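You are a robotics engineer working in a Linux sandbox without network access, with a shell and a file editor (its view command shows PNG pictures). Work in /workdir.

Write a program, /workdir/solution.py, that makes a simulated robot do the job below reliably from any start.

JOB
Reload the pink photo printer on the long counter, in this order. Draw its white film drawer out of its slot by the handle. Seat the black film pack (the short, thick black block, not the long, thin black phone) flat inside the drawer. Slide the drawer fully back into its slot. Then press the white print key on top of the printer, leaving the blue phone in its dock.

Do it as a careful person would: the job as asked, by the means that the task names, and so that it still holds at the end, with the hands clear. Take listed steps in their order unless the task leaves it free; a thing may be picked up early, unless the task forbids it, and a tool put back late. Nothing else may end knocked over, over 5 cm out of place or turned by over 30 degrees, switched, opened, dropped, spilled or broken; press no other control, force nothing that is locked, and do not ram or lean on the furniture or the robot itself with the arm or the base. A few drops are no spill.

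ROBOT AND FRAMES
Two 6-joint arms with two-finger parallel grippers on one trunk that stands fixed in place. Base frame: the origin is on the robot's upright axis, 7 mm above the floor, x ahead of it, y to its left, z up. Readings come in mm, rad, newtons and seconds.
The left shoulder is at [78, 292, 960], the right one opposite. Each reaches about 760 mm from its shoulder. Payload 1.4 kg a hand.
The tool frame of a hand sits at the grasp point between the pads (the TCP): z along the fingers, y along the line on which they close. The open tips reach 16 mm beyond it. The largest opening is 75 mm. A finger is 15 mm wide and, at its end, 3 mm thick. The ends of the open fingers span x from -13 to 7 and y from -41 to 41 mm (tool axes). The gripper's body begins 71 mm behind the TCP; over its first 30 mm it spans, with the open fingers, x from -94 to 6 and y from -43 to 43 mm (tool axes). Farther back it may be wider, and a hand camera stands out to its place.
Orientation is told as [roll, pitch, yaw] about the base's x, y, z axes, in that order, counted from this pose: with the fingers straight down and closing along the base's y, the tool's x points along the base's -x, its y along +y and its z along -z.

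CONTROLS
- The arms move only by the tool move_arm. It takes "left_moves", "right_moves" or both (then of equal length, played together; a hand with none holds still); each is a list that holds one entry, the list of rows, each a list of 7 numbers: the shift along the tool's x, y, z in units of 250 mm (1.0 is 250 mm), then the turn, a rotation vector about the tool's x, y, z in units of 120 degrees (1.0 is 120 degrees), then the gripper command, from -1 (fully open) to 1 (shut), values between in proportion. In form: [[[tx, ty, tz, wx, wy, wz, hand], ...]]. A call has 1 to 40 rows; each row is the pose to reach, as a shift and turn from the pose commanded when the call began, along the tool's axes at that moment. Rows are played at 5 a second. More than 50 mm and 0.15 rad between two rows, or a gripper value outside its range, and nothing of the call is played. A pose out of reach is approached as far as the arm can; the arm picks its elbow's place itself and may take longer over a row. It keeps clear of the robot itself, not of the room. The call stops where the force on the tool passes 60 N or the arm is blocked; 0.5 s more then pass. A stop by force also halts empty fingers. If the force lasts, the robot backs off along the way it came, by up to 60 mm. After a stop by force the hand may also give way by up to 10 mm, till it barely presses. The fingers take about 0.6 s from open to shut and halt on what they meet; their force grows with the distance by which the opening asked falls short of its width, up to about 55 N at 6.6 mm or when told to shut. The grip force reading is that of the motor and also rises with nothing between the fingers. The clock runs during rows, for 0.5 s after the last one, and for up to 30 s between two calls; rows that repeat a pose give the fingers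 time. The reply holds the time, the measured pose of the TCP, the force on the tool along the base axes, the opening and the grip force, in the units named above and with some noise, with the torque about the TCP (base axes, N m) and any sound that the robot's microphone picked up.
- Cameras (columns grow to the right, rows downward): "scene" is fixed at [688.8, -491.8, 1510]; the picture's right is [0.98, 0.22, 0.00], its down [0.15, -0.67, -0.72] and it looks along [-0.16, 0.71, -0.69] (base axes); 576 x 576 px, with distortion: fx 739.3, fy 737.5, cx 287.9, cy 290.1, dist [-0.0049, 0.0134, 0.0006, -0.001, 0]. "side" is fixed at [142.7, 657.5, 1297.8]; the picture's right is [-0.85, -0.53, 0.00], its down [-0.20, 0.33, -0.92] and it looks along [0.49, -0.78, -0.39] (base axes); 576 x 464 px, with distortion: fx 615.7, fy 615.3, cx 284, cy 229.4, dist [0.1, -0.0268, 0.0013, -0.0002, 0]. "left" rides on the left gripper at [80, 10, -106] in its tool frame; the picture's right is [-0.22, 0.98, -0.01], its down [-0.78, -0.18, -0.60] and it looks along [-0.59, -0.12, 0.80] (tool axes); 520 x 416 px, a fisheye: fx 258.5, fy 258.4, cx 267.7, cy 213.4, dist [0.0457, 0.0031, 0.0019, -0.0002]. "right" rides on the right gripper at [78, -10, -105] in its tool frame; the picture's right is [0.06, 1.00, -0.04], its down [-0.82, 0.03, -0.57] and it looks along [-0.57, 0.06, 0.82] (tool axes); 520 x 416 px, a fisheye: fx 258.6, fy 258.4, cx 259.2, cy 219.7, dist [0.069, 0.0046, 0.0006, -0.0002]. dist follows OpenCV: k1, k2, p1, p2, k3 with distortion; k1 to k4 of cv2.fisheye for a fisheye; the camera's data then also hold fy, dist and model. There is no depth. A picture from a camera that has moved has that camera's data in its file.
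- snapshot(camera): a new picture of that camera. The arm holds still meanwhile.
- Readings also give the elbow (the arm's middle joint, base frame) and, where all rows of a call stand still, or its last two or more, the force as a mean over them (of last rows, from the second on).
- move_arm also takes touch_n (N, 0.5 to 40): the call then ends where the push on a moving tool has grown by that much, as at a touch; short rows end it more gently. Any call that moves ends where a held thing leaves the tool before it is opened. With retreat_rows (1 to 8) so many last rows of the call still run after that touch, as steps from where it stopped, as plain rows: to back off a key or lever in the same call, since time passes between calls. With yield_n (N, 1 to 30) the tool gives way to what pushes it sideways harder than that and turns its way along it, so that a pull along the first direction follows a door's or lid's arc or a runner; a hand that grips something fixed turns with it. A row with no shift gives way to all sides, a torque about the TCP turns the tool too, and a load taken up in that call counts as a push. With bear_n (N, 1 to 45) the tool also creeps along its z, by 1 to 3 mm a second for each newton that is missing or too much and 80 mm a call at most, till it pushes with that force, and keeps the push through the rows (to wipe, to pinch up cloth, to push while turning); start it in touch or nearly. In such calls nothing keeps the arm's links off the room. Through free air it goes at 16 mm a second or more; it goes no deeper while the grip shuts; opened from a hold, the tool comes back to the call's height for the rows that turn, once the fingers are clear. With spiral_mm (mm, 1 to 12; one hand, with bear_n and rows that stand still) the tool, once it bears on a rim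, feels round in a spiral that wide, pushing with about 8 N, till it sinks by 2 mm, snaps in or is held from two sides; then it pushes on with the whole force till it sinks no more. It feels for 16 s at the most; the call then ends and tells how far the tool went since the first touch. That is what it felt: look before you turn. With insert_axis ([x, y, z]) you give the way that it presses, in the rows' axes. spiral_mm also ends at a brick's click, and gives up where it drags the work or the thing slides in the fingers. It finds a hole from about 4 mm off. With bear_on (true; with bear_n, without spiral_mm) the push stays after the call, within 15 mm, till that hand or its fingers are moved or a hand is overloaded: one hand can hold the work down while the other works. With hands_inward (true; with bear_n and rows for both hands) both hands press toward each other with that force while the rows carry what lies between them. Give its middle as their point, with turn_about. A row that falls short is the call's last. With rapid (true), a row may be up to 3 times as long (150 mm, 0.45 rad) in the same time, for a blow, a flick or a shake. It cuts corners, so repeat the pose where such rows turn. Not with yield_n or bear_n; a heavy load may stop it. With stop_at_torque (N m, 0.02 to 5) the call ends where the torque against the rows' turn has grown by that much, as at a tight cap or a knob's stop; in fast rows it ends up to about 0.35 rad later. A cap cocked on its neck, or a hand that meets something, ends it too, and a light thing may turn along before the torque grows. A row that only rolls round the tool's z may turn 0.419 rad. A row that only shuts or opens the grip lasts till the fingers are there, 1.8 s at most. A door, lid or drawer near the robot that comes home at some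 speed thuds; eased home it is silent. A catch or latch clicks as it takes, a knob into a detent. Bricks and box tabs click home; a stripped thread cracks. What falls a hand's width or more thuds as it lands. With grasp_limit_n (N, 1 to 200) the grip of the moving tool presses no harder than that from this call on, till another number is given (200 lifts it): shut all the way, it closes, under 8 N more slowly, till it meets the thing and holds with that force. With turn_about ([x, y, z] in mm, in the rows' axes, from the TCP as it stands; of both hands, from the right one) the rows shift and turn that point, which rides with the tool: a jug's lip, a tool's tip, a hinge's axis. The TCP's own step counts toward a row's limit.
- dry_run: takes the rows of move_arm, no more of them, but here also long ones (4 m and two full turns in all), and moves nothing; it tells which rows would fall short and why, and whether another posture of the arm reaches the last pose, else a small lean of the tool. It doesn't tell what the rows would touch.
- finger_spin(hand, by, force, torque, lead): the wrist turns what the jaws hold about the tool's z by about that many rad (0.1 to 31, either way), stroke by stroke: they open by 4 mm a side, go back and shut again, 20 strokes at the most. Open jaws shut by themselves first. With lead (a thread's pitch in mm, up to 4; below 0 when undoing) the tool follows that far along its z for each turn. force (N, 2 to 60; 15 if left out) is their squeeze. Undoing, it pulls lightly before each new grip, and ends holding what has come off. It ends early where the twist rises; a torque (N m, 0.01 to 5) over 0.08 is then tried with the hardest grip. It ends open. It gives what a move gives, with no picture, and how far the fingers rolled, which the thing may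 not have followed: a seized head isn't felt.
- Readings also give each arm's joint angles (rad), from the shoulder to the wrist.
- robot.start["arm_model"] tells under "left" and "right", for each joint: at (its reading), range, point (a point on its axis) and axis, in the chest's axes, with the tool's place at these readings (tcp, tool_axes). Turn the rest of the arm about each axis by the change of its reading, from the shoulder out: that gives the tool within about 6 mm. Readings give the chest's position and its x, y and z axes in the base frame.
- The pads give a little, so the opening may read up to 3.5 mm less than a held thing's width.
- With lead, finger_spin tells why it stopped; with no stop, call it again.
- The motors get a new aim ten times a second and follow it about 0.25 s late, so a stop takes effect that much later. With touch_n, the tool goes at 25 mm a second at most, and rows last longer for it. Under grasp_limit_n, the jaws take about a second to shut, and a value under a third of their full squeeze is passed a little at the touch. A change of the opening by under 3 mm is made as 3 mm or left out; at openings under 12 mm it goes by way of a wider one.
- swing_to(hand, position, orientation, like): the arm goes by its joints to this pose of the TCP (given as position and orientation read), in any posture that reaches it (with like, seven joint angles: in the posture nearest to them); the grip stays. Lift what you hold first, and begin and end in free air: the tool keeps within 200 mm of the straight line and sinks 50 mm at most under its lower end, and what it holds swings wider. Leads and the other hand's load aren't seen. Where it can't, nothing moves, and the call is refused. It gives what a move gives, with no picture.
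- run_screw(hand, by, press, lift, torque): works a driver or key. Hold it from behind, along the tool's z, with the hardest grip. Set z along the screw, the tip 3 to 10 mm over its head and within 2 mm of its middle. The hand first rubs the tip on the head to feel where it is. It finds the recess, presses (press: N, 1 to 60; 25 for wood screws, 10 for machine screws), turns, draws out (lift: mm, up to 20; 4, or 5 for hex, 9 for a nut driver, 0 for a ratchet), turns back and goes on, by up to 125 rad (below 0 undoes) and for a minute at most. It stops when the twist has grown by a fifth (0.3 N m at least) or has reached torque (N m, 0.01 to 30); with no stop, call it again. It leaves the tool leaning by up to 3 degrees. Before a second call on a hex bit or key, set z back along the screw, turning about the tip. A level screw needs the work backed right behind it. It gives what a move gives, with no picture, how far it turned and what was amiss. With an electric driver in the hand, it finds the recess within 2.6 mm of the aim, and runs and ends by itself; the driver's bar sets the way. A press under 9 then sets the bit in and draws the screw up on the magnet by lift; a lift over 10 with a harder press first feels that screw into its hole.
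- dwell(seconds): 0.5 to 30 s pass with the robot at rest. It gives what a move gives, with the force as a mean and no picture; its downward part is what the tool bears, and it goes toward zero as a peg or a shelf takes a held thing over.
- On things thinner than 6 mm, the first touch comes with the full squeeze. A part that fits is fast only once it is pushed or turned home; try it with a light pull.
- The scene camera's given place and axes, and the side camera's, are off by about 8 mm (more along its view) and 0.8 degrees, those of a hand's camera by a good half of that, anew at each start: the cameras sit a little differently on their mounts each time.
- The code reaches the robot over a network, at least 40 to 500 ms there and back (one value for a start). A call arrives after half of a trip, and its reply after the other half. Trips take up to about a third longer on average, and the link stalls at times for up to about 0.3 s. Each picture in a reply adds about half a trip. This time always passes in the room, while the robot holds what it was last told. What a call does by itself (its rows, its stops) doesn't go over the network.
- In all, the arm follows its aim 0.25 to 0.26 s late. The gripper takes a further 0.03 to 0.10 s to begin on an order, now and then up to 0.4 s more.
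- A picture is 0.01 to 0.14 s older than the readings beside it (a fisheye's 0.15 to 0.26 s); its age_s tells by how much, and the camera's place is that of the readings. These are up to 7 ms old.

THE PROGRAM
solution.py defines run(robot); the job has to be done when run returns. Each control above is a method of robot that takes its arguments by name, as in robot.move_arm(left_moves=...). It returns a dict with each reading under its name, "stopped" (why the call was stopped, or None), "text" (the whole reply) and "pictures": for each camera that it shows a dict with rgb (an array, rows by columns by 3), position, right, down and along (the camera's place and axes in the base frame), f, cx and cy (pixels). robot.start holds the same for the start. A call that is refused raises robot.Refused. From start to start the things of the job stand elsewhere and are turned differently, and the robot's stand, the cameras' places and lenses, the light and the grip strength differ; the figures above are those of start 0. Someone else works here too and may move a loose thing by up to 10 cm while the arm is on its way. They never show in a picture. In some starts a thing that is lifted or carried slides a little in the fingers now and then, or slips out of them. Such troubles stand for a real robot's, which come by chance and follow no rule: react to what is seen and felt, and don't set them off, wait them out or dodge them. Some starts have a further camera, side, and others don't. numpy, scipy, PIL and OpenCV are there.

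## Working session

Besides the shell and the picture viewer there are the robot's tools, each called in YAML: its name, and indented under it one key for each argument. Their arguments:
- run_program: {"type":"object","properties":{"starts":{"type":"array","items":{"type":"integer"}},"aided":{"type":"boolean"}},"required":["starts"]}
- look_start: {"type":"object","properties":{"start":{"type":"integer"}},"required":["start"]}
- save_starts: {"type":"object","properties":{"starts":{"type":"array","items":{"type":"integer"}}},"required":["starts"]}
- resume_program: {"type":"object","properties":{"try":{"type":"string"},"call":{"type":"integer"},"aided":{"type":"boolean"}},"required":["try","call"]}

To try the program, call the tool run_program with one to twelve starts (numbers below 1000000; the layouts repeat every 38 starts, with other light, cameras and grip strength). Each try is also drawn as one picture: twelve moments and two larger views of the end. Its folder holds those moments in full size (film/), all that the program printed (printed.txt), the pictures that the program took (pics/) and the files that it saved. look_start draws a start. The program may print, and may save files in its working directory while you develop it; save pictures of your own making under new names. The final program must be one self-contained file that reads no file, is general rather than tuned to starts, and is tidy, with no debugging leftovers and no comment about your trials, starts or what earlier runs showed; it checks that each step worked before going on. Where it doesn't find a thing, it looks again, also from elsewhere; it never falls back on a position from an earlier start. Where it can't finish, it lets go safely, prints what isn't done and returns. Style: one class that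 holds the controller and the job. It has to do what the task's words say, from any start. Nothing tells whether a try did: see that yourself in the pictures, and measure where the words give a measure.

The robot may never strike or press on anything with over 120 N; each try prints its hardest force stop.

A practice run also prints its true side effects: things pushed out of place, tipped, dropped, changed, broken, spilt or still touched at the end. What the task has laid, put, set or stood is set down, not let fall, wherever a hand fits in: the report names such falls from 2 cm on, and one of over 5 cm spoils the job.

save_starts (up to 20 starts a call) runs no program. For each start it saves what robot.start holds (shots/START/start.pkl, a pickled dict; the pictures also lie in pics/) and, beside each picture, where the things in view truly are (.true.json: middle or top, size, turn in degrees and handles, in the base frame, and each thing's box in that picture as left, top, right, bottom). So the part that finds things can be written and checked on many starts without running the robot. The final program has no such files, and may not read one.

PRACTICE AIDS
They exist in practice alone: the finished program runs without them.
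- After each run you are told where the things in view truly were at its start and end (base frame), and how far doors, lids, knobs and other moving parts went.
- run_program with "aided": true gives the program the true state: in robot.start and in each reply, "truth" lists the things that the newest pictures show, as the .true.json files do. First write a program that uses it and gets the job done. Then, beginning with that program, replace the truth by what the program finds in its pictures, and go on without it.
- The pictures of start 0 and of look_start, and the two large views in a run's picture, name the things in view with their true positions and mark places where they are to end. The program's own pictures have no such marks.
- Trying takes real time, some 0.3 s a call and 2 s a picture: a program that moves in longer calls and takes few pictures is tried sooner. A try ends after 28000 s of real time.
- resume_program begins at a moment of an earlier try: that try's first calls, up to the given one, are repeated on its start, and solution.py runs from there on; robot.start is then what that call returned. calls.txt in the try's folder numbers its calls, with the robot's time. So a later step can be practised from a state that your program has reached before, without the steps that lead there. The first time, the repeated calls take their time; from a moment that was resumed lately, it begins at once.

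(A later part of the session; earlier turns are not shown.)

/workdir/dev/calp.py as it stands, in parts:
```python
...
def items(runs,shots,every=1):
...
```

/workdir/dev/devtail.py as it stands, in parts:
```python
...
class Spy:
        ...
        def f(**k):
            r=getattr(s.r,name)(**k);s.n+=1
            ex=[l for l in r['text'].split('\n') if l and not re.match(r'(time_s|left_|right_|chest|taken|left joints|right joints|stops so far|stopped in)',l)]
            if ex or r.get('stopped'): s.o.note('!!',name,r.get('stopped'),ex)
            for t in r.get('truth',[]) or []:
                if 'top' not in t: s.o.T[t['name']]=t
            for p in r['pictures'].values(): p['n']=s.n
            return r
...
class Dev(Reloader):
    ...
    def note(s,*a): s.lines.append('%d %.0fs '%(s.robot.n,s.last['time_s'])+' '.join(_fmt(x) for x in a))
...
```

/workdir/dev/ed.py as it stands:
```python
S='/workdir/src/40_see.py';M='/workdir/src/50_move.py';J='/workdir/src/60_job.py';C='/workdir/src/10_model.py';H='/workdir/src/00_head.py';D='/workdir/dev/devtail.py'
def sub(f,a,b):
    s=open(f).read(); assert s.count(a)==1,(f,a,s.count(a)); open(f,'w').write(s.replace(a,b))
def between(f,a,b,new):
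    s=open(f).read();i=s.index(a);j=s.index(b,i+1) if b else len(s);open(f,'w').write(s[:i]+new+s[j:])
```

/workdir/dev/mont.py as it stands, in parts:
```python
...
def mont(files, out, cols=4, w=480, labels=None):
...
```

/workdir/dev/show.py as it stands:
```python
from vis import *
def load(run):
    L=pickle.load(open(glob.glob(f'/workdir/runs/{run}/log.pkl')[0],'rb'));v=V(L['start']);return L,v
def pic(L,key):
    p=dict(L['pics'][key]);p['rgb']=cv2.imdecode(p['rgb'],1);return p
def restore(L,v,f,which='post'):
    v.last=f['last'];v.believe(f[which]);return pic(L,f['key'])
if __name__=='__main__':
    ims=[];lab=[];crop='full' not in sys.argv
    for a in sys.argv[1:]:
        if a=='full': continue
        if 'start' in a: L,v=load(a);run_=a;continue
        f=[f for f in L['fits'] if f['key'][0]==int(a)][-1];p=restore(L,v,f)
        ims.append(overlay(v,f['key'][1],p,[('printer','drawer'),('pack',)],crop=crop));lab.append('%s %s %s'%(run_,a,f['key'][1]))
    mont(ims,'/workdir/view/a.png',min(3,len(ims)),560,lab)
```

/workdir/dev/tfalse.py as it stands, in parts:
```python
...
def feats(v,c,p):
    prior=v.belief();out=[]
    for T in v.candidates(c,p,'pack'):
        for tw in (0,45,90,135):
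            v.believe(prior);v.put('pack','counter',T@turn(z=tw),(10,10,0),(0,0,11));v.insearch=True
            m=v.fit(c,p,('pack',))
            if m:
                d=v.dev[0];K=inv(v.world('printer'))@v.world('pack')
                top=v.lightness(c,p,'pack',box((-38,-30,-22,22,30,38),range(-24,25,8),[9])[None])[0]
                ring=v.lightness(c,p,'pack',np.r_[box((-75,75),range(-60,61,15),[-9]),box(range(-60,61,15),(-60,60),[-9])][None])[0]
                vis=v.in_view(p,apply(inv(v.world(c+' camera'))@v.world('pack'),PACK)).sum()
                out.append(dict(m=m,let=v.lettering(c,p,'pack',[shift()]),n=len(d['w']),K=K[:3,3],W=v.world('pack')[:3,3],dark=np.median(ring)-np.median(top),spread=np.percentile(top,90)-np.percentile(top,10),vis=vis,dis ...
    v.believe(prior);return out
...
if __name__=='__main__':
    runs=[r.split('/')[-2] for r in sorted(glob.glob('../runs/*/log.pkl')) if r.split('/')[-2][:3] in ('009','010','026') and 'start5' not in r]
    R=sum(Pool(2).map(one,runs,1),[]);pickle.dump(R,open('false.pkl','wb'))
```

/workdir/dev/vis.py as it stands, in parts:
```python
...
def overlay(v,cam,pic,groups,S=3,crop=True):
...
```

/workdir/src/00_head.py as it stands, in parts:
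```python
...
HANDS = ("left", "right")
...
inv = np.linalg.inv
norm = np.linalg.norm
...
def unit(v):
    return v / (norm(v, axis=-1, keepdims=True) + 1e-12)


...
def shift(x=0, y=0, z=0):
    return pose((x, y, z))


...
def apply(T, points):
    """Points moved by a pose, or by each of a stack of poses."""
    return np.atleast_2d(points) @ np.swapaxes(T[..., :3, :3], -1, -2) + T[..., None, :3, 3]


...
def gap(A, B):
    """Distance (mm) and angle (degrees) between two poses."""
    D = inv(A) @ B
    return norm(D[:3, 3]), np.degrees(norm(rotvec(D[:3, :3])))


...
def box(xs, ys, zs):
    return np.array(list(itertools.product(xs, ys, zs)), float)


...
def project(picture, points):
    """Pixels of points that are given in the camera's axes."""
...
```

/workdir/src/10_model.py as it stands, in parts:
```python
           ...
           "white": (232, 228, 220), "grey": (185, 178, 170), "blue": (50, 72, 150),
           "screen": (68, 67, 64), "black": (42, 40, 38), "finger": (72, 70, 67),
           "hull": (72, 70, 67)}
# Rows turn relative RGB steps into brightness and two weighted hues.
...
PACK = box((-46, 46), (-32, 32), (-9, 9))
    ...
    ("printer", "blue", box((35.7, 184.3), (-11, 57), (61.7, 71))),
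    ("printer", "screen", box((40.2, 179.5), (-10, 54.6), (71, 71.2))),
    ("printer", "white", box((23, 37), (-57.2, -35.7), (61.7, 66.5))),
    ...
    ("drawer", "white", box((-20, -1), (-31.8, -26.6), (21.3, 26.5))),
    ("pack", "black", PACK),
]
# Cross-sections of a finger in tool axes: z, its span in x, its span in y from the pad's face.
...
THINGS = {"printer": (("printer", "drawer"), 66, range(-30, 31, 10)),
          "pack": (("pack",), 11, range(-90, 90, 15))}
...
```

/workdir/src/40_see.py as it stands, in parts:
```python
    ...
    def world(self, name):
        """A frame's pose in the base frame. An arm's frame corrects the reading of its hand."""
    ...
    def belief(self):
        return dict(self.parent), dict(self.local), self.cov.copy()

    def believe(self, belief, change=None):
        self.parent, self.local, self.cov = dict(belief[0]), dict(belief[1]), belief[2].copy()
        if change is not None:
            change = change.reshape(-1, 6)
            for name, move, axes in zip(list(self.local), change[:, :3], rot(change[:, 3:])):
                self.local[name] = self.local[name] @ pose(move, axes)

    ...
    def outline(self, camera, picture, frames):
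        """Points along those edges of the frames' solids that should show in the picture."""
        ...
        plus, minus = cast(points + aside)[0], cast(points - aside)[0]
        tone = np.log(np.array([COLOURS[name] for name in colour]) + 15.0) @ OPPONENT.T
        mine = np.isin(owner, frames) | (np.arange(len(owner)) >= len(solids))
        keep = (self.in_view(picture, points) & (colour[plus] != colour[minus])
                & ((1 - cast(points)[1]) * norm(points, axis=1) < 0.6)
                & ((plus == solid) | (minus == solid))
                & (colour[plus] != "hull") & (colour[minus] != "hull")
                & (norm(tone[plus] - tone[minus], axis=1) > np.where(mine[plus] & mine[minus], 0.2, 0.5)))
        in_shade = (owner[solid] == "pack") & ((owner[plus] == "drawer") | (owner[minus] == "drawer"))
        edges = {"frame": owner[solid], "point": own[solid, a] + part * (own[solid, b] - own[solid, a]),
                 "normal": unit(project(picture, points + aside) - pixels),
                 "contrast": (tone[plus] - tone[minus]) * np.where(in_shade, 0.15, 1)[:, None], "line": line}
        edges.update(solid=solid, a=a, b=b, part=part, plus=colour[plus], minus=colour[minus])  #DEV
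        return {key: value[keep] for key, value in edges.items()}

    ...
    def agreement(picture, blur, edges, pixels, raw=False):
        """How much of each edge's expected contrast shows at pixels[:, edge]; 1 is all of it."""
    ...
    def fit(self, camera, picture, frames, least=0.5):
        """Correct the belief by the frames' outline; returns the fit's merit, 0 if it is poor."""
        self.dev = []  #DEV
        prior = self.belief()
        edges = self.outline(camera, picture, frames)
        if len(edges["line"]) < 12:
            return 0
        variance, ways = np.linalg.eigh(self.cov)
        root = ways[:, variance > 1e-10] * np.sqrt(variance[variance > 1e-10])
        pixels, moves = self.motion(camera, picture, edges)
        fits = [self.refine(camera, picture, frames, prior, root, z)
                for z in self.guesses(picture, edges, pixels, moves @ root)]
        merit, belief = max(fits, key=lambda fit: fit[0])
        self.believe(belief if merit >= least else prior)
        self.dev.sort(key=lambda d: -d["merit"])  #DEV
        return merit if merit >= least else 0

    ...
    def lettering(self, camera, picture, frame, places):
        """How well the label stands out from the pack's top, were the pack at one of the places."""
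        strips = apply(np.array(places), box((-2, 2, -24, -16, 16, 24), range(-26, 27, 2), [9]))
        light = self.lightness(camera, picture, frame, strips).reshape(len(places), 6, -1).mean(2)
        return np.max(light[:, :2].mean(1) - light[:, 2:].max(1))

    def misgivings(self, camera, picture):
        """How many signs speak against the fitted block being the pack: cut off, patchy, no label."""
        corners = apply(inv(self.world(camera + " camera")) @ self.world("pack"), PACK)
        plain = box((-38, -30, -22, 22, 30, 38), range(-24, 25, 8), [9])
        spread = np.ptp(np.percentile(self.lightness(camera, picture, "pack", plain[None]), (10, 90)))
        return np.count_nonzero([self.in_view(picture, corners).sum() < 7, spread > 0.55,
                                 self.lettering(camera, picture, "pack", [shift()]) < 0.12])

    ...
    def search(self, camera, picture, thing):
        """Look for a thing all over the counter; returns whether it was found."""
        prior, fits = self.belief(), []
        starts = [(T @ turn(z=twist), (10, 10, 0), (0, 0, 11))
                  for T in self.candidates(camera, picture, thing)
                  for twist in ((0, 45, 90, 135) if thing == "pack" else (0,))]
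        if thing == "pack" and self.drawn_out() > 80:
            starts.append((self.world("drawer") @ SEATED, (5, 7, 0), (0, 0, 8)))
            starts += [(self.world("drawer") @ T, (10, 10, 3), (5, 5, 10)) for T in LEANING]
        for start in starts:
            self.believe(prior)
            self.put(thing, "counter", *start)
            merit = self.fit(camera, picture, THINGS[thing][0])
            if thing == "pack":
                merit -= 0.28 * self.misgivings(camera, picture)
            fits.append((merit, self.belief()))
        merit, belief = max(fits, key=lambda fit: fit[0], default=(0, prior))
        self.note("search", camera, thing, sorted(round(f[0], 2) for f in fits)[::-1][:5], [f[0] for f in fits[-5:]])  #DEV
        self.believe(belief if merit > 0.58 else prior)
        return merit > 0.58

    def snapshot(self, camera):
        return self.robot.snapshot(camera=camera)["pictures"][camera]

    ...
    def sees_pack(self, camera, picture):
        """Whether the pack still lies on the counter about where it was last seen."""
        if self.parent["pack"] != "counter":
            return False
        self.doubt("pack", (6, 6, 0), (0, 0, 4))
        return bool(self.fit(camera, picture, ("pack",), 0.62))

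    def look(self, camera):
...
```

View /workdir/view/a.png

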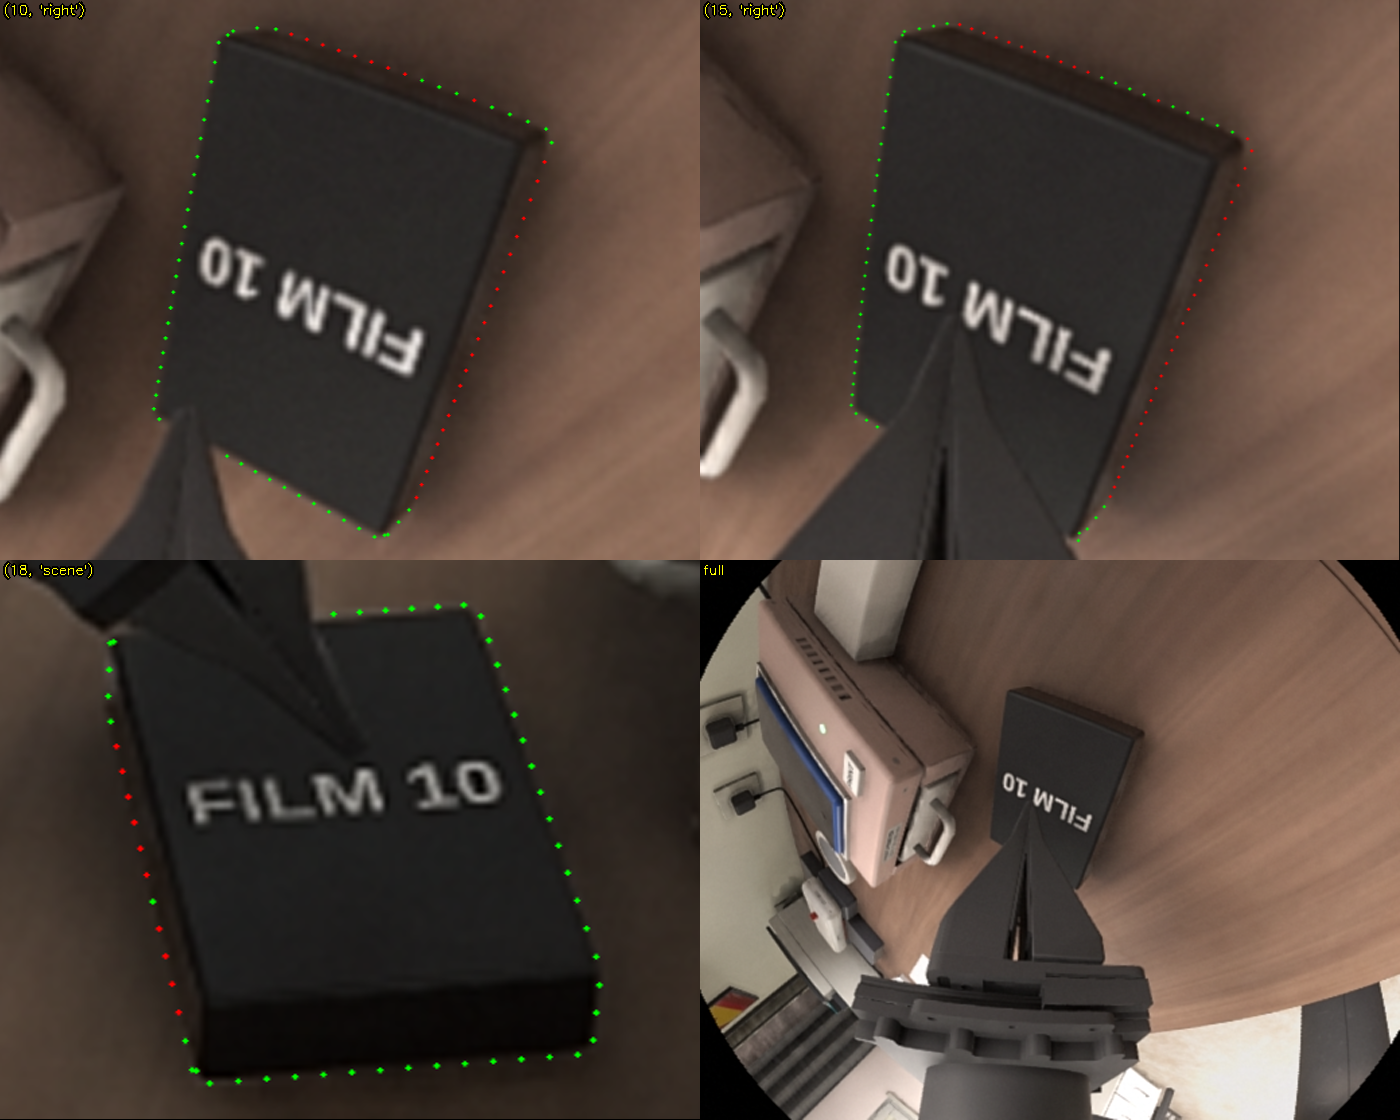

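```bash
cd /workdir/dev && sed -i "s/m=v.fit(c,p,('pack',))/m=v.fit(c,p,('pack',),.3)/; s/in ('009','010','026')/in ('009','010','026','027')/; s/ and 'start5' not in r/ and '009_start5' not in r/" tfalse.py && time python3 tfalse.py && cat > tf2.py <<'E'
import pickle,numpy as np
R=pickle.load(open('false.pkl','rb'));T=[];F=[];miss=[];N=[]
mis=lambda f:int(f['let']<.12)+int(f['vis']<7)+int(f['spread']>.55)
sc=lambda f:f['m']-.44*mis(f)
for run,key,kind,W,fs in R:
    e=lambda f:np.linalg.norm((f['W']-W)[:2])
    t=[f for f in fs if e(f)<8];o=[f for f in fs if e(f)>60];n=[f for f in fs if 8<=e(f)<=60]
    if kind=='pos':
        if t: T.append((run,key,max(t,key=sc)))
        else: miss.append((run[4:],key))
        if n and sc(max(n,key=sc))>.35: N.append((run,key,max(n,key=sc),e(max(n,key=sc)),sc(max(t,key=sc)) if t else 0))
    if o and sc(max(o,key=sc))>.3: F.append((run,key,max(o,key=sc)))
print(len(R),len(T),'missed',len(miss))
def pr(r): f=r[2];print(r[0],r[1],'s%.2f m%.2f let%.2f n%d dark%.2f spr%.2f vis%d d%.0f'%(sc(f),f['m'],f['let'],f['n'],f['dark'],f['spread'],f['vis'],f['dist']),f['K'][:2].round(),np.round(r[3:],2))
print('true');[pr(r) for r in sorted(T,key=lambda r:sc(r[2]))[:16]]
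print('false');[pr(r) for r in sorted(F,key=lambda r:-sc(r[2]))[:14]]
print('near');[pr(r) for r in sorted(N,key=lambda r:-sc(r[2]))[:14]]
E
python3 tf2.py
```

```text
327 163 missed 32
true
027_start16 (24, 'right') s-0.07 m0.81 let0.11 n121 dark0.33 spr0.65 vis8 d137 [-174. -130.] []
027_start19 (46, 'left') s0.07 m0.95 let0.00 n34 dark0.00 spr0.00 vis2 d80 [-174.  126.] []
010_start9 (9, 'right') s0.21 m0.65 let0.79 n61 dark0.68 spr0.15 vis4 d156 [-154. -148.] []
026_start8 (7, 'scene') s0.43 m0.87 let0.52 n35 dark0.63 spr0.96 vis8 d988 [-204. -239.] []
010_start10 (7, 'left') s0.44 m0.88 let0.69 n38 dark0.66 spr0.14 vis5 d262 [-227.  -49.] []
026_start15 (38, 'left') s0.47 m0.91 let-0.23 n24 dark0.34 spr0.33 vis8 d248 [-173. -109.] []
010_start7 (24, 'right') s0.49 m0.93 let0.61 n99 dark0.40 spr0.30 vis6 d138 [-205. -247.] []
026_start14 (36, 'left') s0.49 m0.93 let0.10 n17 dark0.24 spr0.37 vis8 d321 [-189. -167.] []
010_start10 (23, 'left') s0.53 m0.97 let0.07 n38 dark0.36 spr0.29 vis8 d211 [-227.  -51.] []
010_start10 (0, 'scene') s0.59 m0.59 let0.63 n78 dark0.65 spr0.10 vis8 d912 [-226.  -47.] []
027_start18 (18, 'left') s0.67 m0.67 let0.33 n99 dark0.10 spr0.14 vis8 d159 [-92.  31.] []
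027_start18 (11, 'left') s0.68 m0.68 let0.37 n89 dark0.22 spr0.22 vis8 d196 [-90.  32.] []
027_start5 (15, 'right') s0.73 m0.73 let0.59 n92 dark0.41 spr0.30 vis8 d154 [-81. -17.] []
027_start17 (25, 'scene') s0.75 m0.75 let0.44 n56 dark0.26 spr0.13 vis8 d840 [-56. -94.] []
027_start17 (18, 'scene') s0.76 m0.76 let0.45 n56 dark0.27 spr0.13 vis8 d839 [-56. -94.] []
009_start3 (49, 'left') s0.76 m0.76 let0.27 n93 dark0.06 spr0.12 vis8 d162 [-163. -120.] []
false
027_start0 (4, 'left') s0.44 m0.44 let0.19 n22 dark0.23 spr0.32 vis8 d654 [  -1. -370.] []
027_start5 (49, 'right') s0.40 m0.40 let0.12 n19 dark0.26 spr0.17 vis8 d762 [235. 522.] []
009_start2 (4, 'left') s0.40 m0.40 let0.12 n23 dark0.59 spr0.21 vis8 d645 [  -9. -353.] []
009_start1 (4, 'right') s0.40 m0.40 let0.24 n28 dark0.18 spr0.45 vis8 d489 [  15. -485.] []
027_start5 (46, 'right') s0.39 m0.39 let0.12 n15 dark0.17 spr0.14 vis8 d758 [242. 529.] []
009_start6 (7, 'right') s0.38 m0.82 let-0.03 n18 dark0.45 spr0.49 vis8 d718 [ 68. 506.] []
010_start4 (42, 'left') s0.38 m0.38 let0.13 n32 dark-0.14 spr0.44 vis8 d250 [-71.  -8.] []
009_start6 (82, 'right') s0.36 m0.80 let-0.10 n16 dark0.14 spr0.51 vis8 d702 [ 63. 518.] []
010_start12 (9, 'right') s0.36 m0.80 let-0.07 n16 dark0.64 spr0.47 vis8 d636 [ 61. 493.] []
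026_start13 (149, 'scene') s0.35 m0.35 let0.13 n26 dark0.45 spr0.40 vis8 d903 [-57. -77.] []
027_start17 (4, 'left') s0.33 m0.33 let0.18 n24 dark0.45 spr0.30 vis8 d587 [127. 432.] []
010_start12 (7, 'right') s0.33 m0.77 let-0.08 n19 dark0.64 spr0.54 vis8 d684 [ 74. 518.] []
009_start6 (11, 'right') s0.33 m0.77 let-0.01 n14 dark0.57 spr0.26 vis8 d664 [ 61. 481.] []
009_start6 (38, 'right') s0.32 m0.76 let-0.01 n13 dark0.55 spr0.37 vis8 d723 [ 40. 463.] []
near
010_start13 (35, 'left') s0.94 m0.94 let0.62 n94 dark0.64 spr0.15 vis8 d157 [-118. -192.] [8.68 0.  ]
010_start13 (38, 'left') s0.93 m0.93 let0.60 n95 dark0.65 spr0.16 vis8 d156 [-118. -192.] [8.8 0. ]
009_start2 (46, 'left') s0.93 m0.93 let0.60 n78 dark0.62 spr0.12 vis8 d169 [-167. -164.] [9.55 0.95]
009_start1 (45, 'left') s0.92 m0.92 let0.56 n96 dark0.45 spr0.15 vis8 d167 [-176. -127.] [8.66 0.  ]
010_start11 (26, 'left') s0.91 m0.91 let0.71 n73 dark0.62 spr0.15 vis8 d170 [-122. -199.] [8.06 0.  ]
010_start8 (29, 'left') s0.91 m0.91 let0.61 n87 dark0.30 spr0.16 vis8 d176 [-200. -252.] [8.2 0. ]
010_start11 (22, 'left') s0.90 m0.90 let0.45 n17 dark0.16 spr0.15 vis8 d356 [-114. -201.] [9.23 0.  ]
010_start9 (46, 'left') s0.89 m0.89 let0.59 n88 dark0.56 spr0.16 vis8 d164 [-173. -129.] [10.55  0.92]
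010_start8 (33, 'left') s0.88 m0.88 let0.46 n93 dark0.27 spr0.21 vis8 d154 [-197. -253.] [8.77 0.  ]
010_start4 (7, 'right') s0.87 m0.87 let0.79 n86 dark0.90 spr0.11 vis8 d196 [-192. -199.] [8.32 0.94]
010_start8 (2, 'left') s0.85 m0.85 let0.84 n36 dark0.62 spr0.06 vis8 d462 [-203. -244.] [10.43  0.91]
010_start7 (30, 'right') s0.83 m0.83 let0.58 n73 dark0.57 spr0.27 vis8 d164 [-204. -241.] [10.96  0.9 ]
010_start8 (27, 'left') s0.80 m0.80 let0.32 n16 dark0.11 spr0.23 vis8 d378 [-195. -251.] [10.24  0.  ]
010_start12 (35, 'right') s0.70 m0.70 let0.53 n83 dark0.22 spr0.11 vis8 d172 [-178. -134.] [9.31 0.92]
real	1m50.404s
user	3m28.218s
sys	0m4.429s
```

```bash
cd /workdir/dev && cat > tgloss.py <<'E'
from show import *
from multiprocessing import Pool
def one(run):
    L,v=load(run);res=[]
    for f in L['fits']:
        if f['frames'][0]=='pack' and f['merit']>.6 and f['post'][0]['pack']=='counter':
            p=restore(L,v,f);c=f['key'][1];T=inv(v.world(c+' camera'))@v.world('pack')
            e=v.outline(c,p,('pack',))
            if not len(e['line']): continue
            for l in set(e['line']):
                s={k:x[e['line']==l] for k,x in e.items()}
                if len(s['line'])<8 or abs(s['point'][:,2]+9).max()>.1: continue
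                m=s['point'].mean(0);n=np.array([np.sign(m[0]),0,0]) if np.ptp(s['point'][:,0])<.1 else np.array([0,np.sign(m[1]),0])
                cos=-unit(apply(T,m)[0])@(T[:3,:3]@n);a=[]
                for dz in (0,18):
                    px=project(p,apply(T,s['point']+(0,0,dz)));a.append(px)
                w=abs(np.sum((a[0]-a[1])*s['normal'],1)).mean()
                ag=[np.median(v.agreement(p,.8,s,px+np.arange(-1.5,1.6,.5)[:,None,None]*s['normal']).max(0)) for px in a]
                res.append((cos,w,*ag,c in HANDS))
    return res
if __name__=='__main__':
    runs=[r.split('/')[-2] for r in sorted(glob.glob('../runs/*/log.pkl')) if r.split('/')[-2][:3] in ('009','010','026','027') and '009_start5' not in r]
    R=np.array(sum(Pool(2).map(one,runs,1),[]));np.set_printoptions(precision=2)
    for lo,hi in zip([0,.1,.15,.2,.25,.3,.35,.4,.5,.6],[.1,.15,.2,.25,.3,.35,.4,.5,.6,1]):
        r=R[(R[:,0]>lo)&(R[:,0]<=hi)]
        if len(r): print(lo,hi,len(r),'w%.1f'%r[:,1].mean(),'bottom',np.percentile(r[:,2],[10,50,90]),'top',np.percentile(r[:,3],[10,50,90]))
E
python3 tgloss.py
```

```text
0 0.1 14 w1.0 bottom [0.43 0.7  0.8 ] top [0.33 0.7  0.78]
0.1 0.15 8 w2.9 bottom [0.3  0.31 0.43] top [0.35 0.49 0.51]
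0.15 0.2 13 w4.2 bottom [0.16 0.31 0.63] top [0.28 0.4  0.56]
0.2 0.25 14 w5.7 bottom [0.24 0.36 0.6 ] top [0.23 0.29 0.4 ]
0.25 0.3 5 w8.5 bottom [0.17 0.42 0.64] top [0.18 0.26 0.59]
0.3 0.35 6 w6.5 bottom [0.4  0.58 0.79] top [0.11 0.16 0.29]
0.35 0.4 10 w7.7 bottom [0.44 0.7  0.82] top [0.02 0.13 0.24]
0.4 0.5 18 w7.6 bottom [0.51 0.65 0.9 ] top [0.02 0.09 0.14]
0.5 0.6 40 w12.8 bottom [0.51 0.7  0.84] top [0.   0.07 0.15]
0.6 1 154 w23.5 bottom [0.47 0.66 0.86] top [0.   0.01 0.14]
```

```bash
cd /workdir/dev && python3 - <<'E'
from ed import *
sub(S,'''        in_shade = (owner[solid] == "pack") & ((owner[plus] == "drawer") | (owner[minus] == "drawer"))
''','''        # The pack's edges are faint in the drawer's shade, and below a side that mirrors the counter.
        facing = abs(np.sum(unit(np.cross(along, places["pack"][:3, 2])) * unit(points), 1))
        mirrored = (facing < 0.3) & (own[solid, b, 2] < 0)
        faint = (owner[solid] == "pack") & (mirrored | (owner[plus] == "drawer") | (owner[minus] == "drawer"))
''')
sub(S,"np.where(in_shade, 0.15, 1)","np.where(faint, 0.15, 1)")
E
cat > ttrack.py <<'E'
from show import *
from multiprocessing import Pool
def one(run):
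    L,v=load(run);res=[];rng=np.random.default_rng(0)
    for f in L['fits']:
        if f['frames'][0]=='pack' and f['merit']!=1 and f['prior'][0]['pack']=='counter':
            p=restore(L,v,f,'prior');c=f['key'][1];v.insearch=True;b=v.belief()
            m=v.fit(c,p,('pack',),.05)
            if not v.dev: continue
            n=len(v.dev[0]['w']);mis=v.misgivings(c,p);K=inv(v.world(c+' camera'))@v.world('pack');v.believe(f['post']);d=gap(K,inv(v.world(c+' camera'))@v.world('pack'))
            v.believe(b);a=rng.uniform(0,7);r=rng.uniform(25,90);v.local['pack']=v.local['pack']@shift(r*np.cos(a),r*np.sin(a))
            m2=v.fit(c,p,('pack',),.05);n2=len(v.dev[0]['w']) if v.dev else 0
            res.append((run,f['key'],f['merit'],m,mis,n,*d,m2,v.misgivings(c,p),n2,gap(K,inv(v.world(c+' camera'))@v.world('pack'))[0]))
    return res
if __name__=='__main__':
    runs=[r.split('/')[-2] for r in sorted(glob.glob('../runs/*/log.pkl')) if r.split('/')[-2][:3] in ('010','026','027')]
    R=sum(Pool(2).map(one,runs,1),[]);pickle.dump(R,open('track.pkl','wb'));print(len(R))
    pr=lambda r:print(r[0],r[1],' '.join('%.2f'%x if isinstance(x,float) else str(x) for x in r[2:]))
    print('low');[pr(r[:8]) for r in sorted([r for r in R if r[3]>.35 and (r[2]<.66 or r[3]<.7)],key=lambda r:r[3])[:60]]
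    print('changed');[pr(r[:8]) for r in sorted([r for r in R if r[2]],key=lambda r:-r[6])[:8]]
    print('false');[pr(r[:2]+r[8:]) for r in sorted([r for r in R if r[2] and r[-1]>15],key=lambda r:-r[8])[:25]]
E
time python3 ttrack.py
```

```text
196
low
027_start5 (9, 'right') 0.00 0.55 0 84 2.64 0.24
027_start5 (8, 'right') 0 0.55 0 84 2.63 0.24
027_start5 (10, 'scene') 0.00 0.56 0 48 7.97 0.67
027_start5 (7, 'right') 0 0.59 0 84 2.58 0.30
026_start13 (80, 'left') 0 0.59 0 30 4.27 6.59
027_start5 (2, 'right') 0.66 0.63 0 39 0.49 0.37
027_start17 (15, 'right') 0 0.63 0 86 0.82 0.78
027_start5 (13, 'right') 0.63 0.63 0 80 0.00 0.01
027_start17 (17, 'right') 0.00 0.63 0 87 0.63 0.87
027_start17 (23, 'right') 0 0.64 0 87 0.94 0.93
027_start5 (17, 'right') 0.64 0.64 0 93 0.01 0.00
027_start17 (16, 'right') 0 0.64 0 87 0.69 0.90
027_start17 (39, 'right') 0.00 0.64 0 87 0.60 0.90
027_start17 (24, 'right') 0.00 0.64 0 86 0.90 0.98
027_start17 (47, 'right') 0.00 0.65 0 87 0.89 1.09
027_start17 (8, 'right') 0.65 0.65 0 53 0.03 0.00
027_start17 (22, 'right') 0 0.65 0 87 1.04 0.76
027_start17 (32, 'right') 0.00 0.65 0 85 0.70 0.59
027_start17 (31, 'right') 0 0.65 0 85 0.71 0.56
027_start17 (37, 'right') 0 0.65 0 87 0.76 0.95
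027_start17 (38, 'right') 0 0.65 0 87 0.64 0.82
027_start17 (46, 'right') 0 0.65 0 87 0.92 1.09
027_start17 (45, 'right') 0 0.66 0 87 1.01 0.94
027_start17 (30, 'right') 0 0.66 0 85 0.85 0.50
027_start18 (13, 'left') 0.69 0.69 0 84 0.01 0.00
026_start15 (13, 'left') 0.75 0.69 0 16 0.16 0.16
027_start17 (10, 'right') 0.62 0.70 0 82 0.07 0.17
027_start17 (35, 'right') 0.64 0.75 0 83 0.04 0.02
027_start17 (27, 'right') 0.65 0.76 0 81 0.02 0.07
027_start17 (42, 'right') 0.65 0.80 0 83 0.05 0.05
027_start17 (20, 'right') 0.65 0.80 0 81 0.05 0.00
010_start10 (12, 'left') 0 0.99 3 12 0.39 0.06
010_start10 (16, 'left') 0 0.99 3 12 1.54 0.27
changed
026_start13 (28, 'right') 0.85 0.81 3 38 3.62 0.58
010_start8 (4, 'right') 0.87 0.94 1 39 1.36 0.25
026_start8 (4, 'right') 0.87 0.95 1 39 1.35 0.24
010_start10 (4, 'left') 0.75 0.81 0 52 0.97 0.10
010_start12 (4, 'right') 0.82 0.73 0 43 0.89 0.10
010_start7 (4, 'right') 0.89 0.92 0 51 0.80 0.09
026_start8 (86, 'left') 0.88 0.88 1 18 0.64 1.17
010_start4 (2, 'right') 0.91 0.93 0 68 0.50 0.13
false
027_start18 (55, 'left') 0.69 2 26 42.22
027_start19 (59, 'left') 0.59 3 69 17.58
026_start14 (36, 'left') 0.51 2 19 34.53
027_start16 (17, 'left') 0.46 2 55 66.14
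027_start0 (62, 'left') 0.44 0 30 52.63
010_start8 (27, 'left') 0.43 2 25 92.03
026_start14 (38, 'left') 0.40 1 80 54.88
010_start9 (40, 'left') 0.33 1 28 58.99
027_start17 (20, 'right') 0.33 1 96 51.16
010_start10 (23, 'left') 0.33 2 42 47.55
027_start19 (52, 'left') 0.33 3 83 54.17
027_start18 (18, 'left') 0.30 2 89 15.34
027_start19 (49, 'left') 0.28 3 79 32.90
027_start16 (2, 'left') 0.27 1 35 41.38
027_start16 (26, 'right') 0.27 2 117 17.01
027_start16 (36, 'right') 0.26 1 67 78.46
026_start13 (90, 'left') 0.26 1 103 20.79
027_start18 (30, 'left') 0.25 1 61 78.94
026_start8 (7, 'scene') 0.25 2 50 51.13
027_start19 (63, 'left') 0.25 1 104 22.56
026_start14 (2, 'right') 0.24 0 47 21.23
026_start8 (90, 'left') 0.24 0 88 18.67
026_start8 (99, 'left') 0.23 0 99 25.46
010_start10 (2, 'right') 0.22 2 34 32.81
010_start11 (24, 'left') 0.22 1 70 35.17
real	0m12.038s
user	0m21.951s
sys	0m1.250s
```

```bash
cd /workdir/dev && python3 - <<'E'
from show import *
ims=[];lab=[]
for run,n in (('027_start5',7),('027_start5',10),('027_start5',17),('027_start17',15),('027_start18',13),('026_start13',80)):
    L,v=load(run)
    f=[f for f in L['fits'] if f['key'][0]==n and f['frames'][0]=='pack'][0];p=restore(L,v,f,'prior');v.insearch=True;m=v.fit(f['key'][1],p,('pack',),.05)
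    im=overlay(v,f['key'][1],p,[('pack',)],S=5,crop=True);ims.append(cv2.convertScaleAbs(im,alpha=1.5));lab.append(run+str(f['key'])+'%.2f'%m)
mont(ims,'/workdir/view/a.png',3,520,lab)
E
```

```text
(no output)
```

View /workdir/view/a.png

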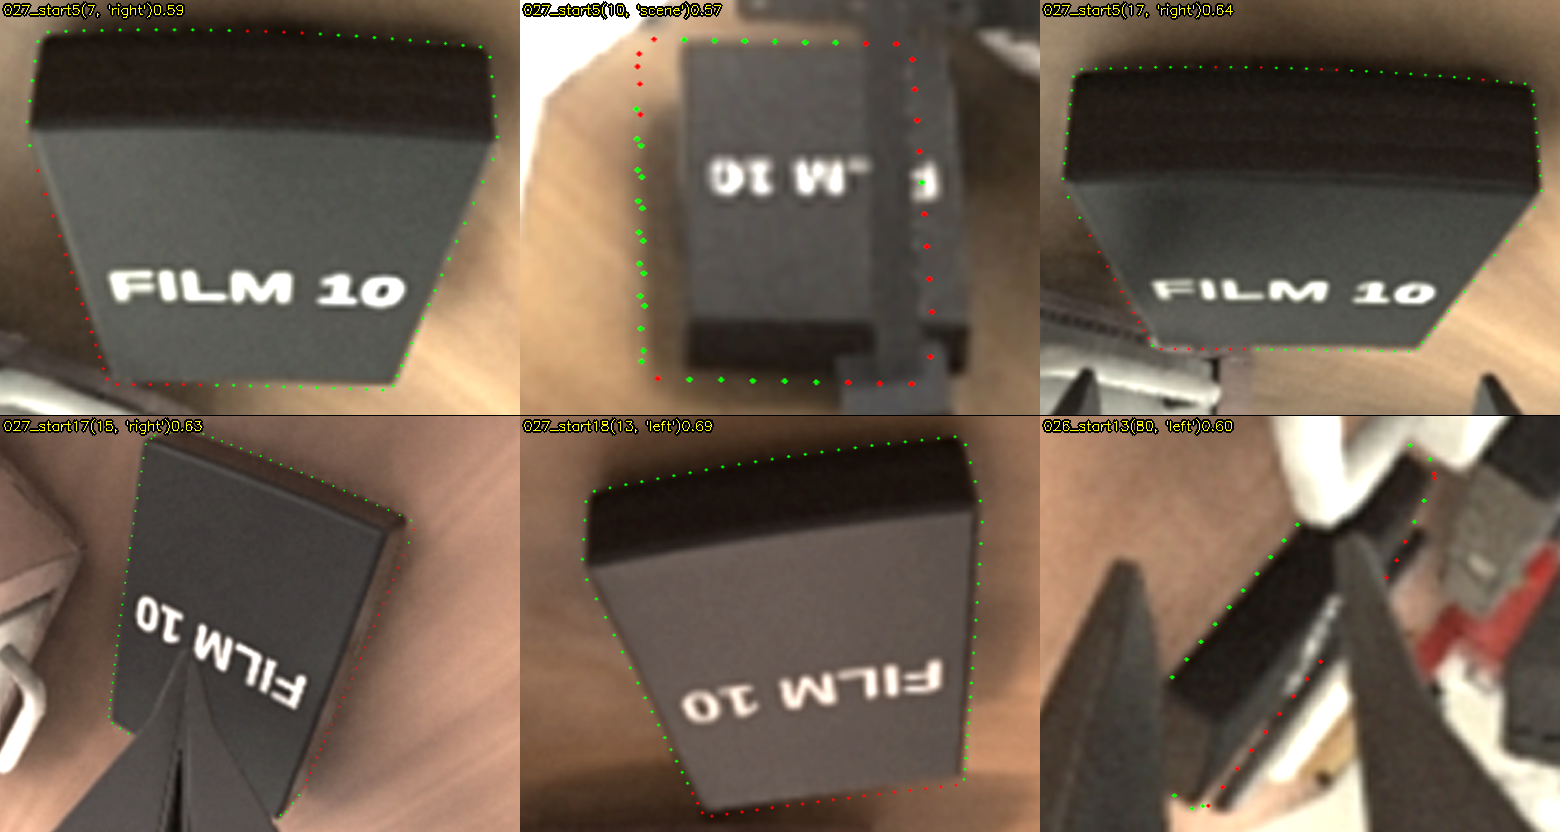

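```bash
cd /workdir/dev && cp track.pkl track0.pkl && python3 - <<'E'
from ed import *
sub(C,'''    ("pack", "black", PACK),
''','''    ("pack", "black", box((-45.9, 45.9), (-31.9, 31.9), (-9, 8.9))),
    ("pack", "slate", box((-46, 46), (-32, 32), (8, 9))),
''')
sub(C,'''"screen": (68, 67, 64), "black": (42, 40, 38), "finger": (72, 70, 67),
           "hull": (72, 70, 67)}''','''"slate": (68, 67, 64), "black": (42, 40, 38), "finger": (72, 70, 67),
           "hull": (72, 70, 67)}''')
sub(C,'"screen", box','"slate", box')
sub(S,"mirrored = (facing < 0.3) &","mirrored = (abs(facing - 0.2) < 0.1) &")
E
cat >> ttrack.py <<'E'
    R0=pickle.load(open('track0.pkl','rb'));np.set_printoptions(precision=2)
    for X in (R0,R): print(np.percentile([r[3] for r,o in zip(X,R0) if o[3]>.5],[0,3,10,25,50,90]),np.percentile([r[8] for r in X if r[2] and r[-1]>15],[50,75,90,97,100]))
E
sed -i 's/\[:60\]/[:22]/; s/\[:25\]/[:12]/' ttrack.py; python3 ttrack.py
```

```text
198
low
027_start17 (8, 'right') 0.65 0.44 0 117 5.78 1.11
027_start18 (10, 'left') 0 0.45 0 99 52.62 1.29
027_start17 (10, 'right') 0.62 0.47 0 203 2.15 0.78
026_start15 (13, 'left') 0.75 0.47 0 37 0.74 1.80
027_start19 (2, 'left') 0.71 0.48 0 122 0.70 1.53
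027_start17 (35, 'right') 0.64 0.50 0 207 1.67 0.75
027_start17 (27, 'right') 0.65 0.51 0 203 1.89 0.93
027_start17 (20, 'right') 0.65 0.52 0 204 1.54 0.85
010_start9 (2, 'left') 0.82 0.52 0 79 0.46 2.44
027_start17 (42, 'right') 0.65 0.53 0 208 1.44 0.63
010_start9 (40, 'left') 0.83 0.54 1 40 1.50 0.96
010_start9 (27, 'left') 0.97 0.55 0 53 0.77 0.57
010_start13 (4, 'left') 0.84 0.56 0 88 1.51 0.17
026_start13 (4, 'left') 0.85 0.58 0 88 1.72 0.17
010_start12 (2, 'left') 0.85 0.58 0 120 0.90 0.58
026_start14 (4, 'left') 0.90 0.59 0 89 3.07 0.92
010_start4 (20, 'right') 0.90 0.59 0 193 0.44 0.33
027_start17 (24, 'right') 0.00 0.60 0 238 2.86 0.33
027_start17 (17, 'right') 0.00 0.60 0 238 2.53 0.43
027_start17 (23, 'right') 0 0.61 0 238 2.90 0.35
027_start17 (16, 'right') 0 0.61 0 238 2.61 0.40
027_start5 (17, 'right') 0.64 0.61 0 127 0.23 0.27
changed
026_start8 (90, 'left') 0.72 0.30 0 121 14.39 1.35
010_start10 (4, 'left') 0.75 0.73 0 126 9.19 0.66
026_start8 (86, 'left') 0.88 0.79 2 36 8.62 1.88
027_start17 (8, 'right') 0.65 0.44 0 117 5.78 1.11
027_start0 (30, 'left') 1.00 0.63 0 44 4.73 2.55
027_start16 (41, 'left') 0.99 0.62 0 41 4.55 5.80
026_start8 (2, 'left') 0.86 0.65 0 84 3.64 0.64
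010_start8 (2, 'left') 0.86 0.65 0 84 3.63 0.63
false
010_start4 (38, 'left') 0.71 2 47 30.73
010_start8 (27, 'left') 0.63 2 50 142.27
010_start11 (4, 'left') 0.58 2 49 36.49
026_start14 (36, 'left') 0.55 2 52 22.22
027_start5 (59, 'right') 0.53 3 57 43.16
010_start10 (2, 'right') 0.53 2 75 59.85
027_start5 (28, 'scene') 0.51 2 111 40.31
027_start18 (55, 'left') 0.50 2 60 40.15
010_start9 (40, 'left') 0.48 2 47 80.48
027_start18 (58, 'left') 0.47 2 274 64.17
027_start16 (17, 'left') 0.46 2 132 41.37
027_start5 (61, 'right') 0.45 2 111 51.76
[0.55 0.63 0.65 0.81 0.89 0.98] [0.13 0.22 0.33 0.47 0.69]
[0.3  0.51 0.61 0.68 0.76 0.92] [0.24 0.32 0.46 0.55 0.71]
```

```bash
cd /workdir/dev && python3 - <<'E'
from ed import *
sub(C,'''    ("pack", "black", box((-45.9, 45.9), (-31.9, 31.9), (-9, 8.9))),
    ("pack", "slate", box((-46, 46), (-32, 32), (8, 9))),
''','''    ("pack", "black", PACK),
''')
sub(C,'"slate": (68','"screen": (68')
sub(C,'"slate", box','"screen", box')
between(S,'''            merit = self.fit(camera, picture, THINGS[thing][0])
''','''    def snapshot(''','''            merit = self.fit(camera, picture, THINGS[thing][0], 0.5 if thing == "pack" else 0.58)
            if thing == "pack":
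                merit -= 0.38 * self.misgivings(camera, picture)
            fits.append((merit, self.belief()))
        merit, belief = max(fits, key=lambda fit: fit[0], default=(0, prior))
        self.note("search", camera, thing, sorted(round(f[0], 2) for f in fits)[::-1][:5], [f[0] for f in fits[-5:]])  #DEV
        self.believe(belief if merit > 0.5 else prior)
        return merit > 0.5

''')
sub(S,'''        return bool(self.fit(camera, picture, ("pack",), 0.62))
''','''        prior = self.belief()
        merit = self.fit(camera, picture, ("pack",), 0.45)
        if merit > 0.62 or merit and not self.misgivings(camera, picture):
            return True
        self.believe(prior)
        return False
''')
sub(S,'''self.lettering(camera, picture, "pack", [shift()]) < 0.12])''','''self.lettering(camera, picture, "pack", [shift()]) < 0.18])''')
E
python3 ttrack.py | tail -42
```

```text
027_start5 (10, 'scene') 0.00 0.59 0 48 3.60 0.29
027_start17 (15, 'right') 0 0.63 0 86 0.82 0.78
027_start5 (2, 'right') 0.66 0.63 0 39 0.45 0.34
027_start5 (13, 'right') 0.63 0.63 0 80 0.00 0.01
027_start17 (17, 'right') 0.00 0.63 0 87 0.63 0.87
027_start17 (23, 'right') 0 0.64 0 87 0.94 0.93
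027_start5 (17, 'right') 0.64 0.64 0 93 0.01 0.00
027_start17 (16, 'right') 0 0.64 0 87 0.69 0.90
027_start17 (39, 'right') 0.00 0.64 0 87 0.60 0.90
027_start17 (24, 'right') 0.00 0.64 0 86 0.90 0.98
027_start17 (47, 'right') 0.00 0.65 0 87 0.89 1.09
027_start17 (8, 'right') 0.65 0.65 0 53 0.03 0.00
027_start17 (22, 'right') 0 0.65 0 87 1.04 0.76
027_start17 (32, 'right') 0.00 0.65 0 85 0.70 0.59
027_start17 (31, 'right') 0 0.65 0 85 0.71 0.56
027_start17 (37, 'right') 0 0.65 0 87 0.76 0.95
027_start17 (38, 'right') 0 0.65 0 87 0.64 0.82
027_start17 (46, 'right') 0 0.65 0 87 0.92 1.09
changed
026_start13 (28, 'right') 0.85 0.81 3 38 3.62 0.58
010_start8 (4, 'right') 0.87 0.94 1 39 1.36 0.25
026_start8 (4, 'right') 0.87 0.95 1 39 1.35 0.24
010_start10 (4, 'left') 0.75 0.81 0 52 0.97 0.10
010_start7 (4, 'right') 0.89 0.92 0 51 0.80 0.09
026_start8 (86, 'left') 0.88 0.88 1 18 0.64 1.17
010_start11 (22, 'left') 0.95 0.96 0 16 0.47 0.31
027_start5 (2, 'right') 0.66 0.63 0 39 0.45 0.34
false
027_start18 (55, 'left') 0.68 2 25 44.10
027_start19 (59, 'left') 0.59 3 69 17.79
026_start14 (36, 'left') 0.51 2 19 34.53
027_start16 (17, 'left') 0.46 2 55 66.14
027_start0 (62, 'left') 0.44 0 30 52.63
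010_start8 (27, 'left') 0.43 2 25 92.03
026_start14 (38, 'left') 0.39 1 82 55.26
010_start9 (40, 'left') 0.33 1 28 58.99
027_start17 (20, 'right') 0.33 1 96 51.16
027_start19 (52, 'left') 0.33 3 83 54.18
010_start10 (23, 'left') 0.32 2 44 48.94
027_start18 (18, 'left') 0.30 2 89 15.34
[0.55 0.63 0.65 0.81 0.89 0.98] [0.13 0.22 0.33 0.47 0.69]
[0.55 0.63 0.65 0.81 0.89 0.98] [0.13 0.22 0.32 0.47 0.68]
```

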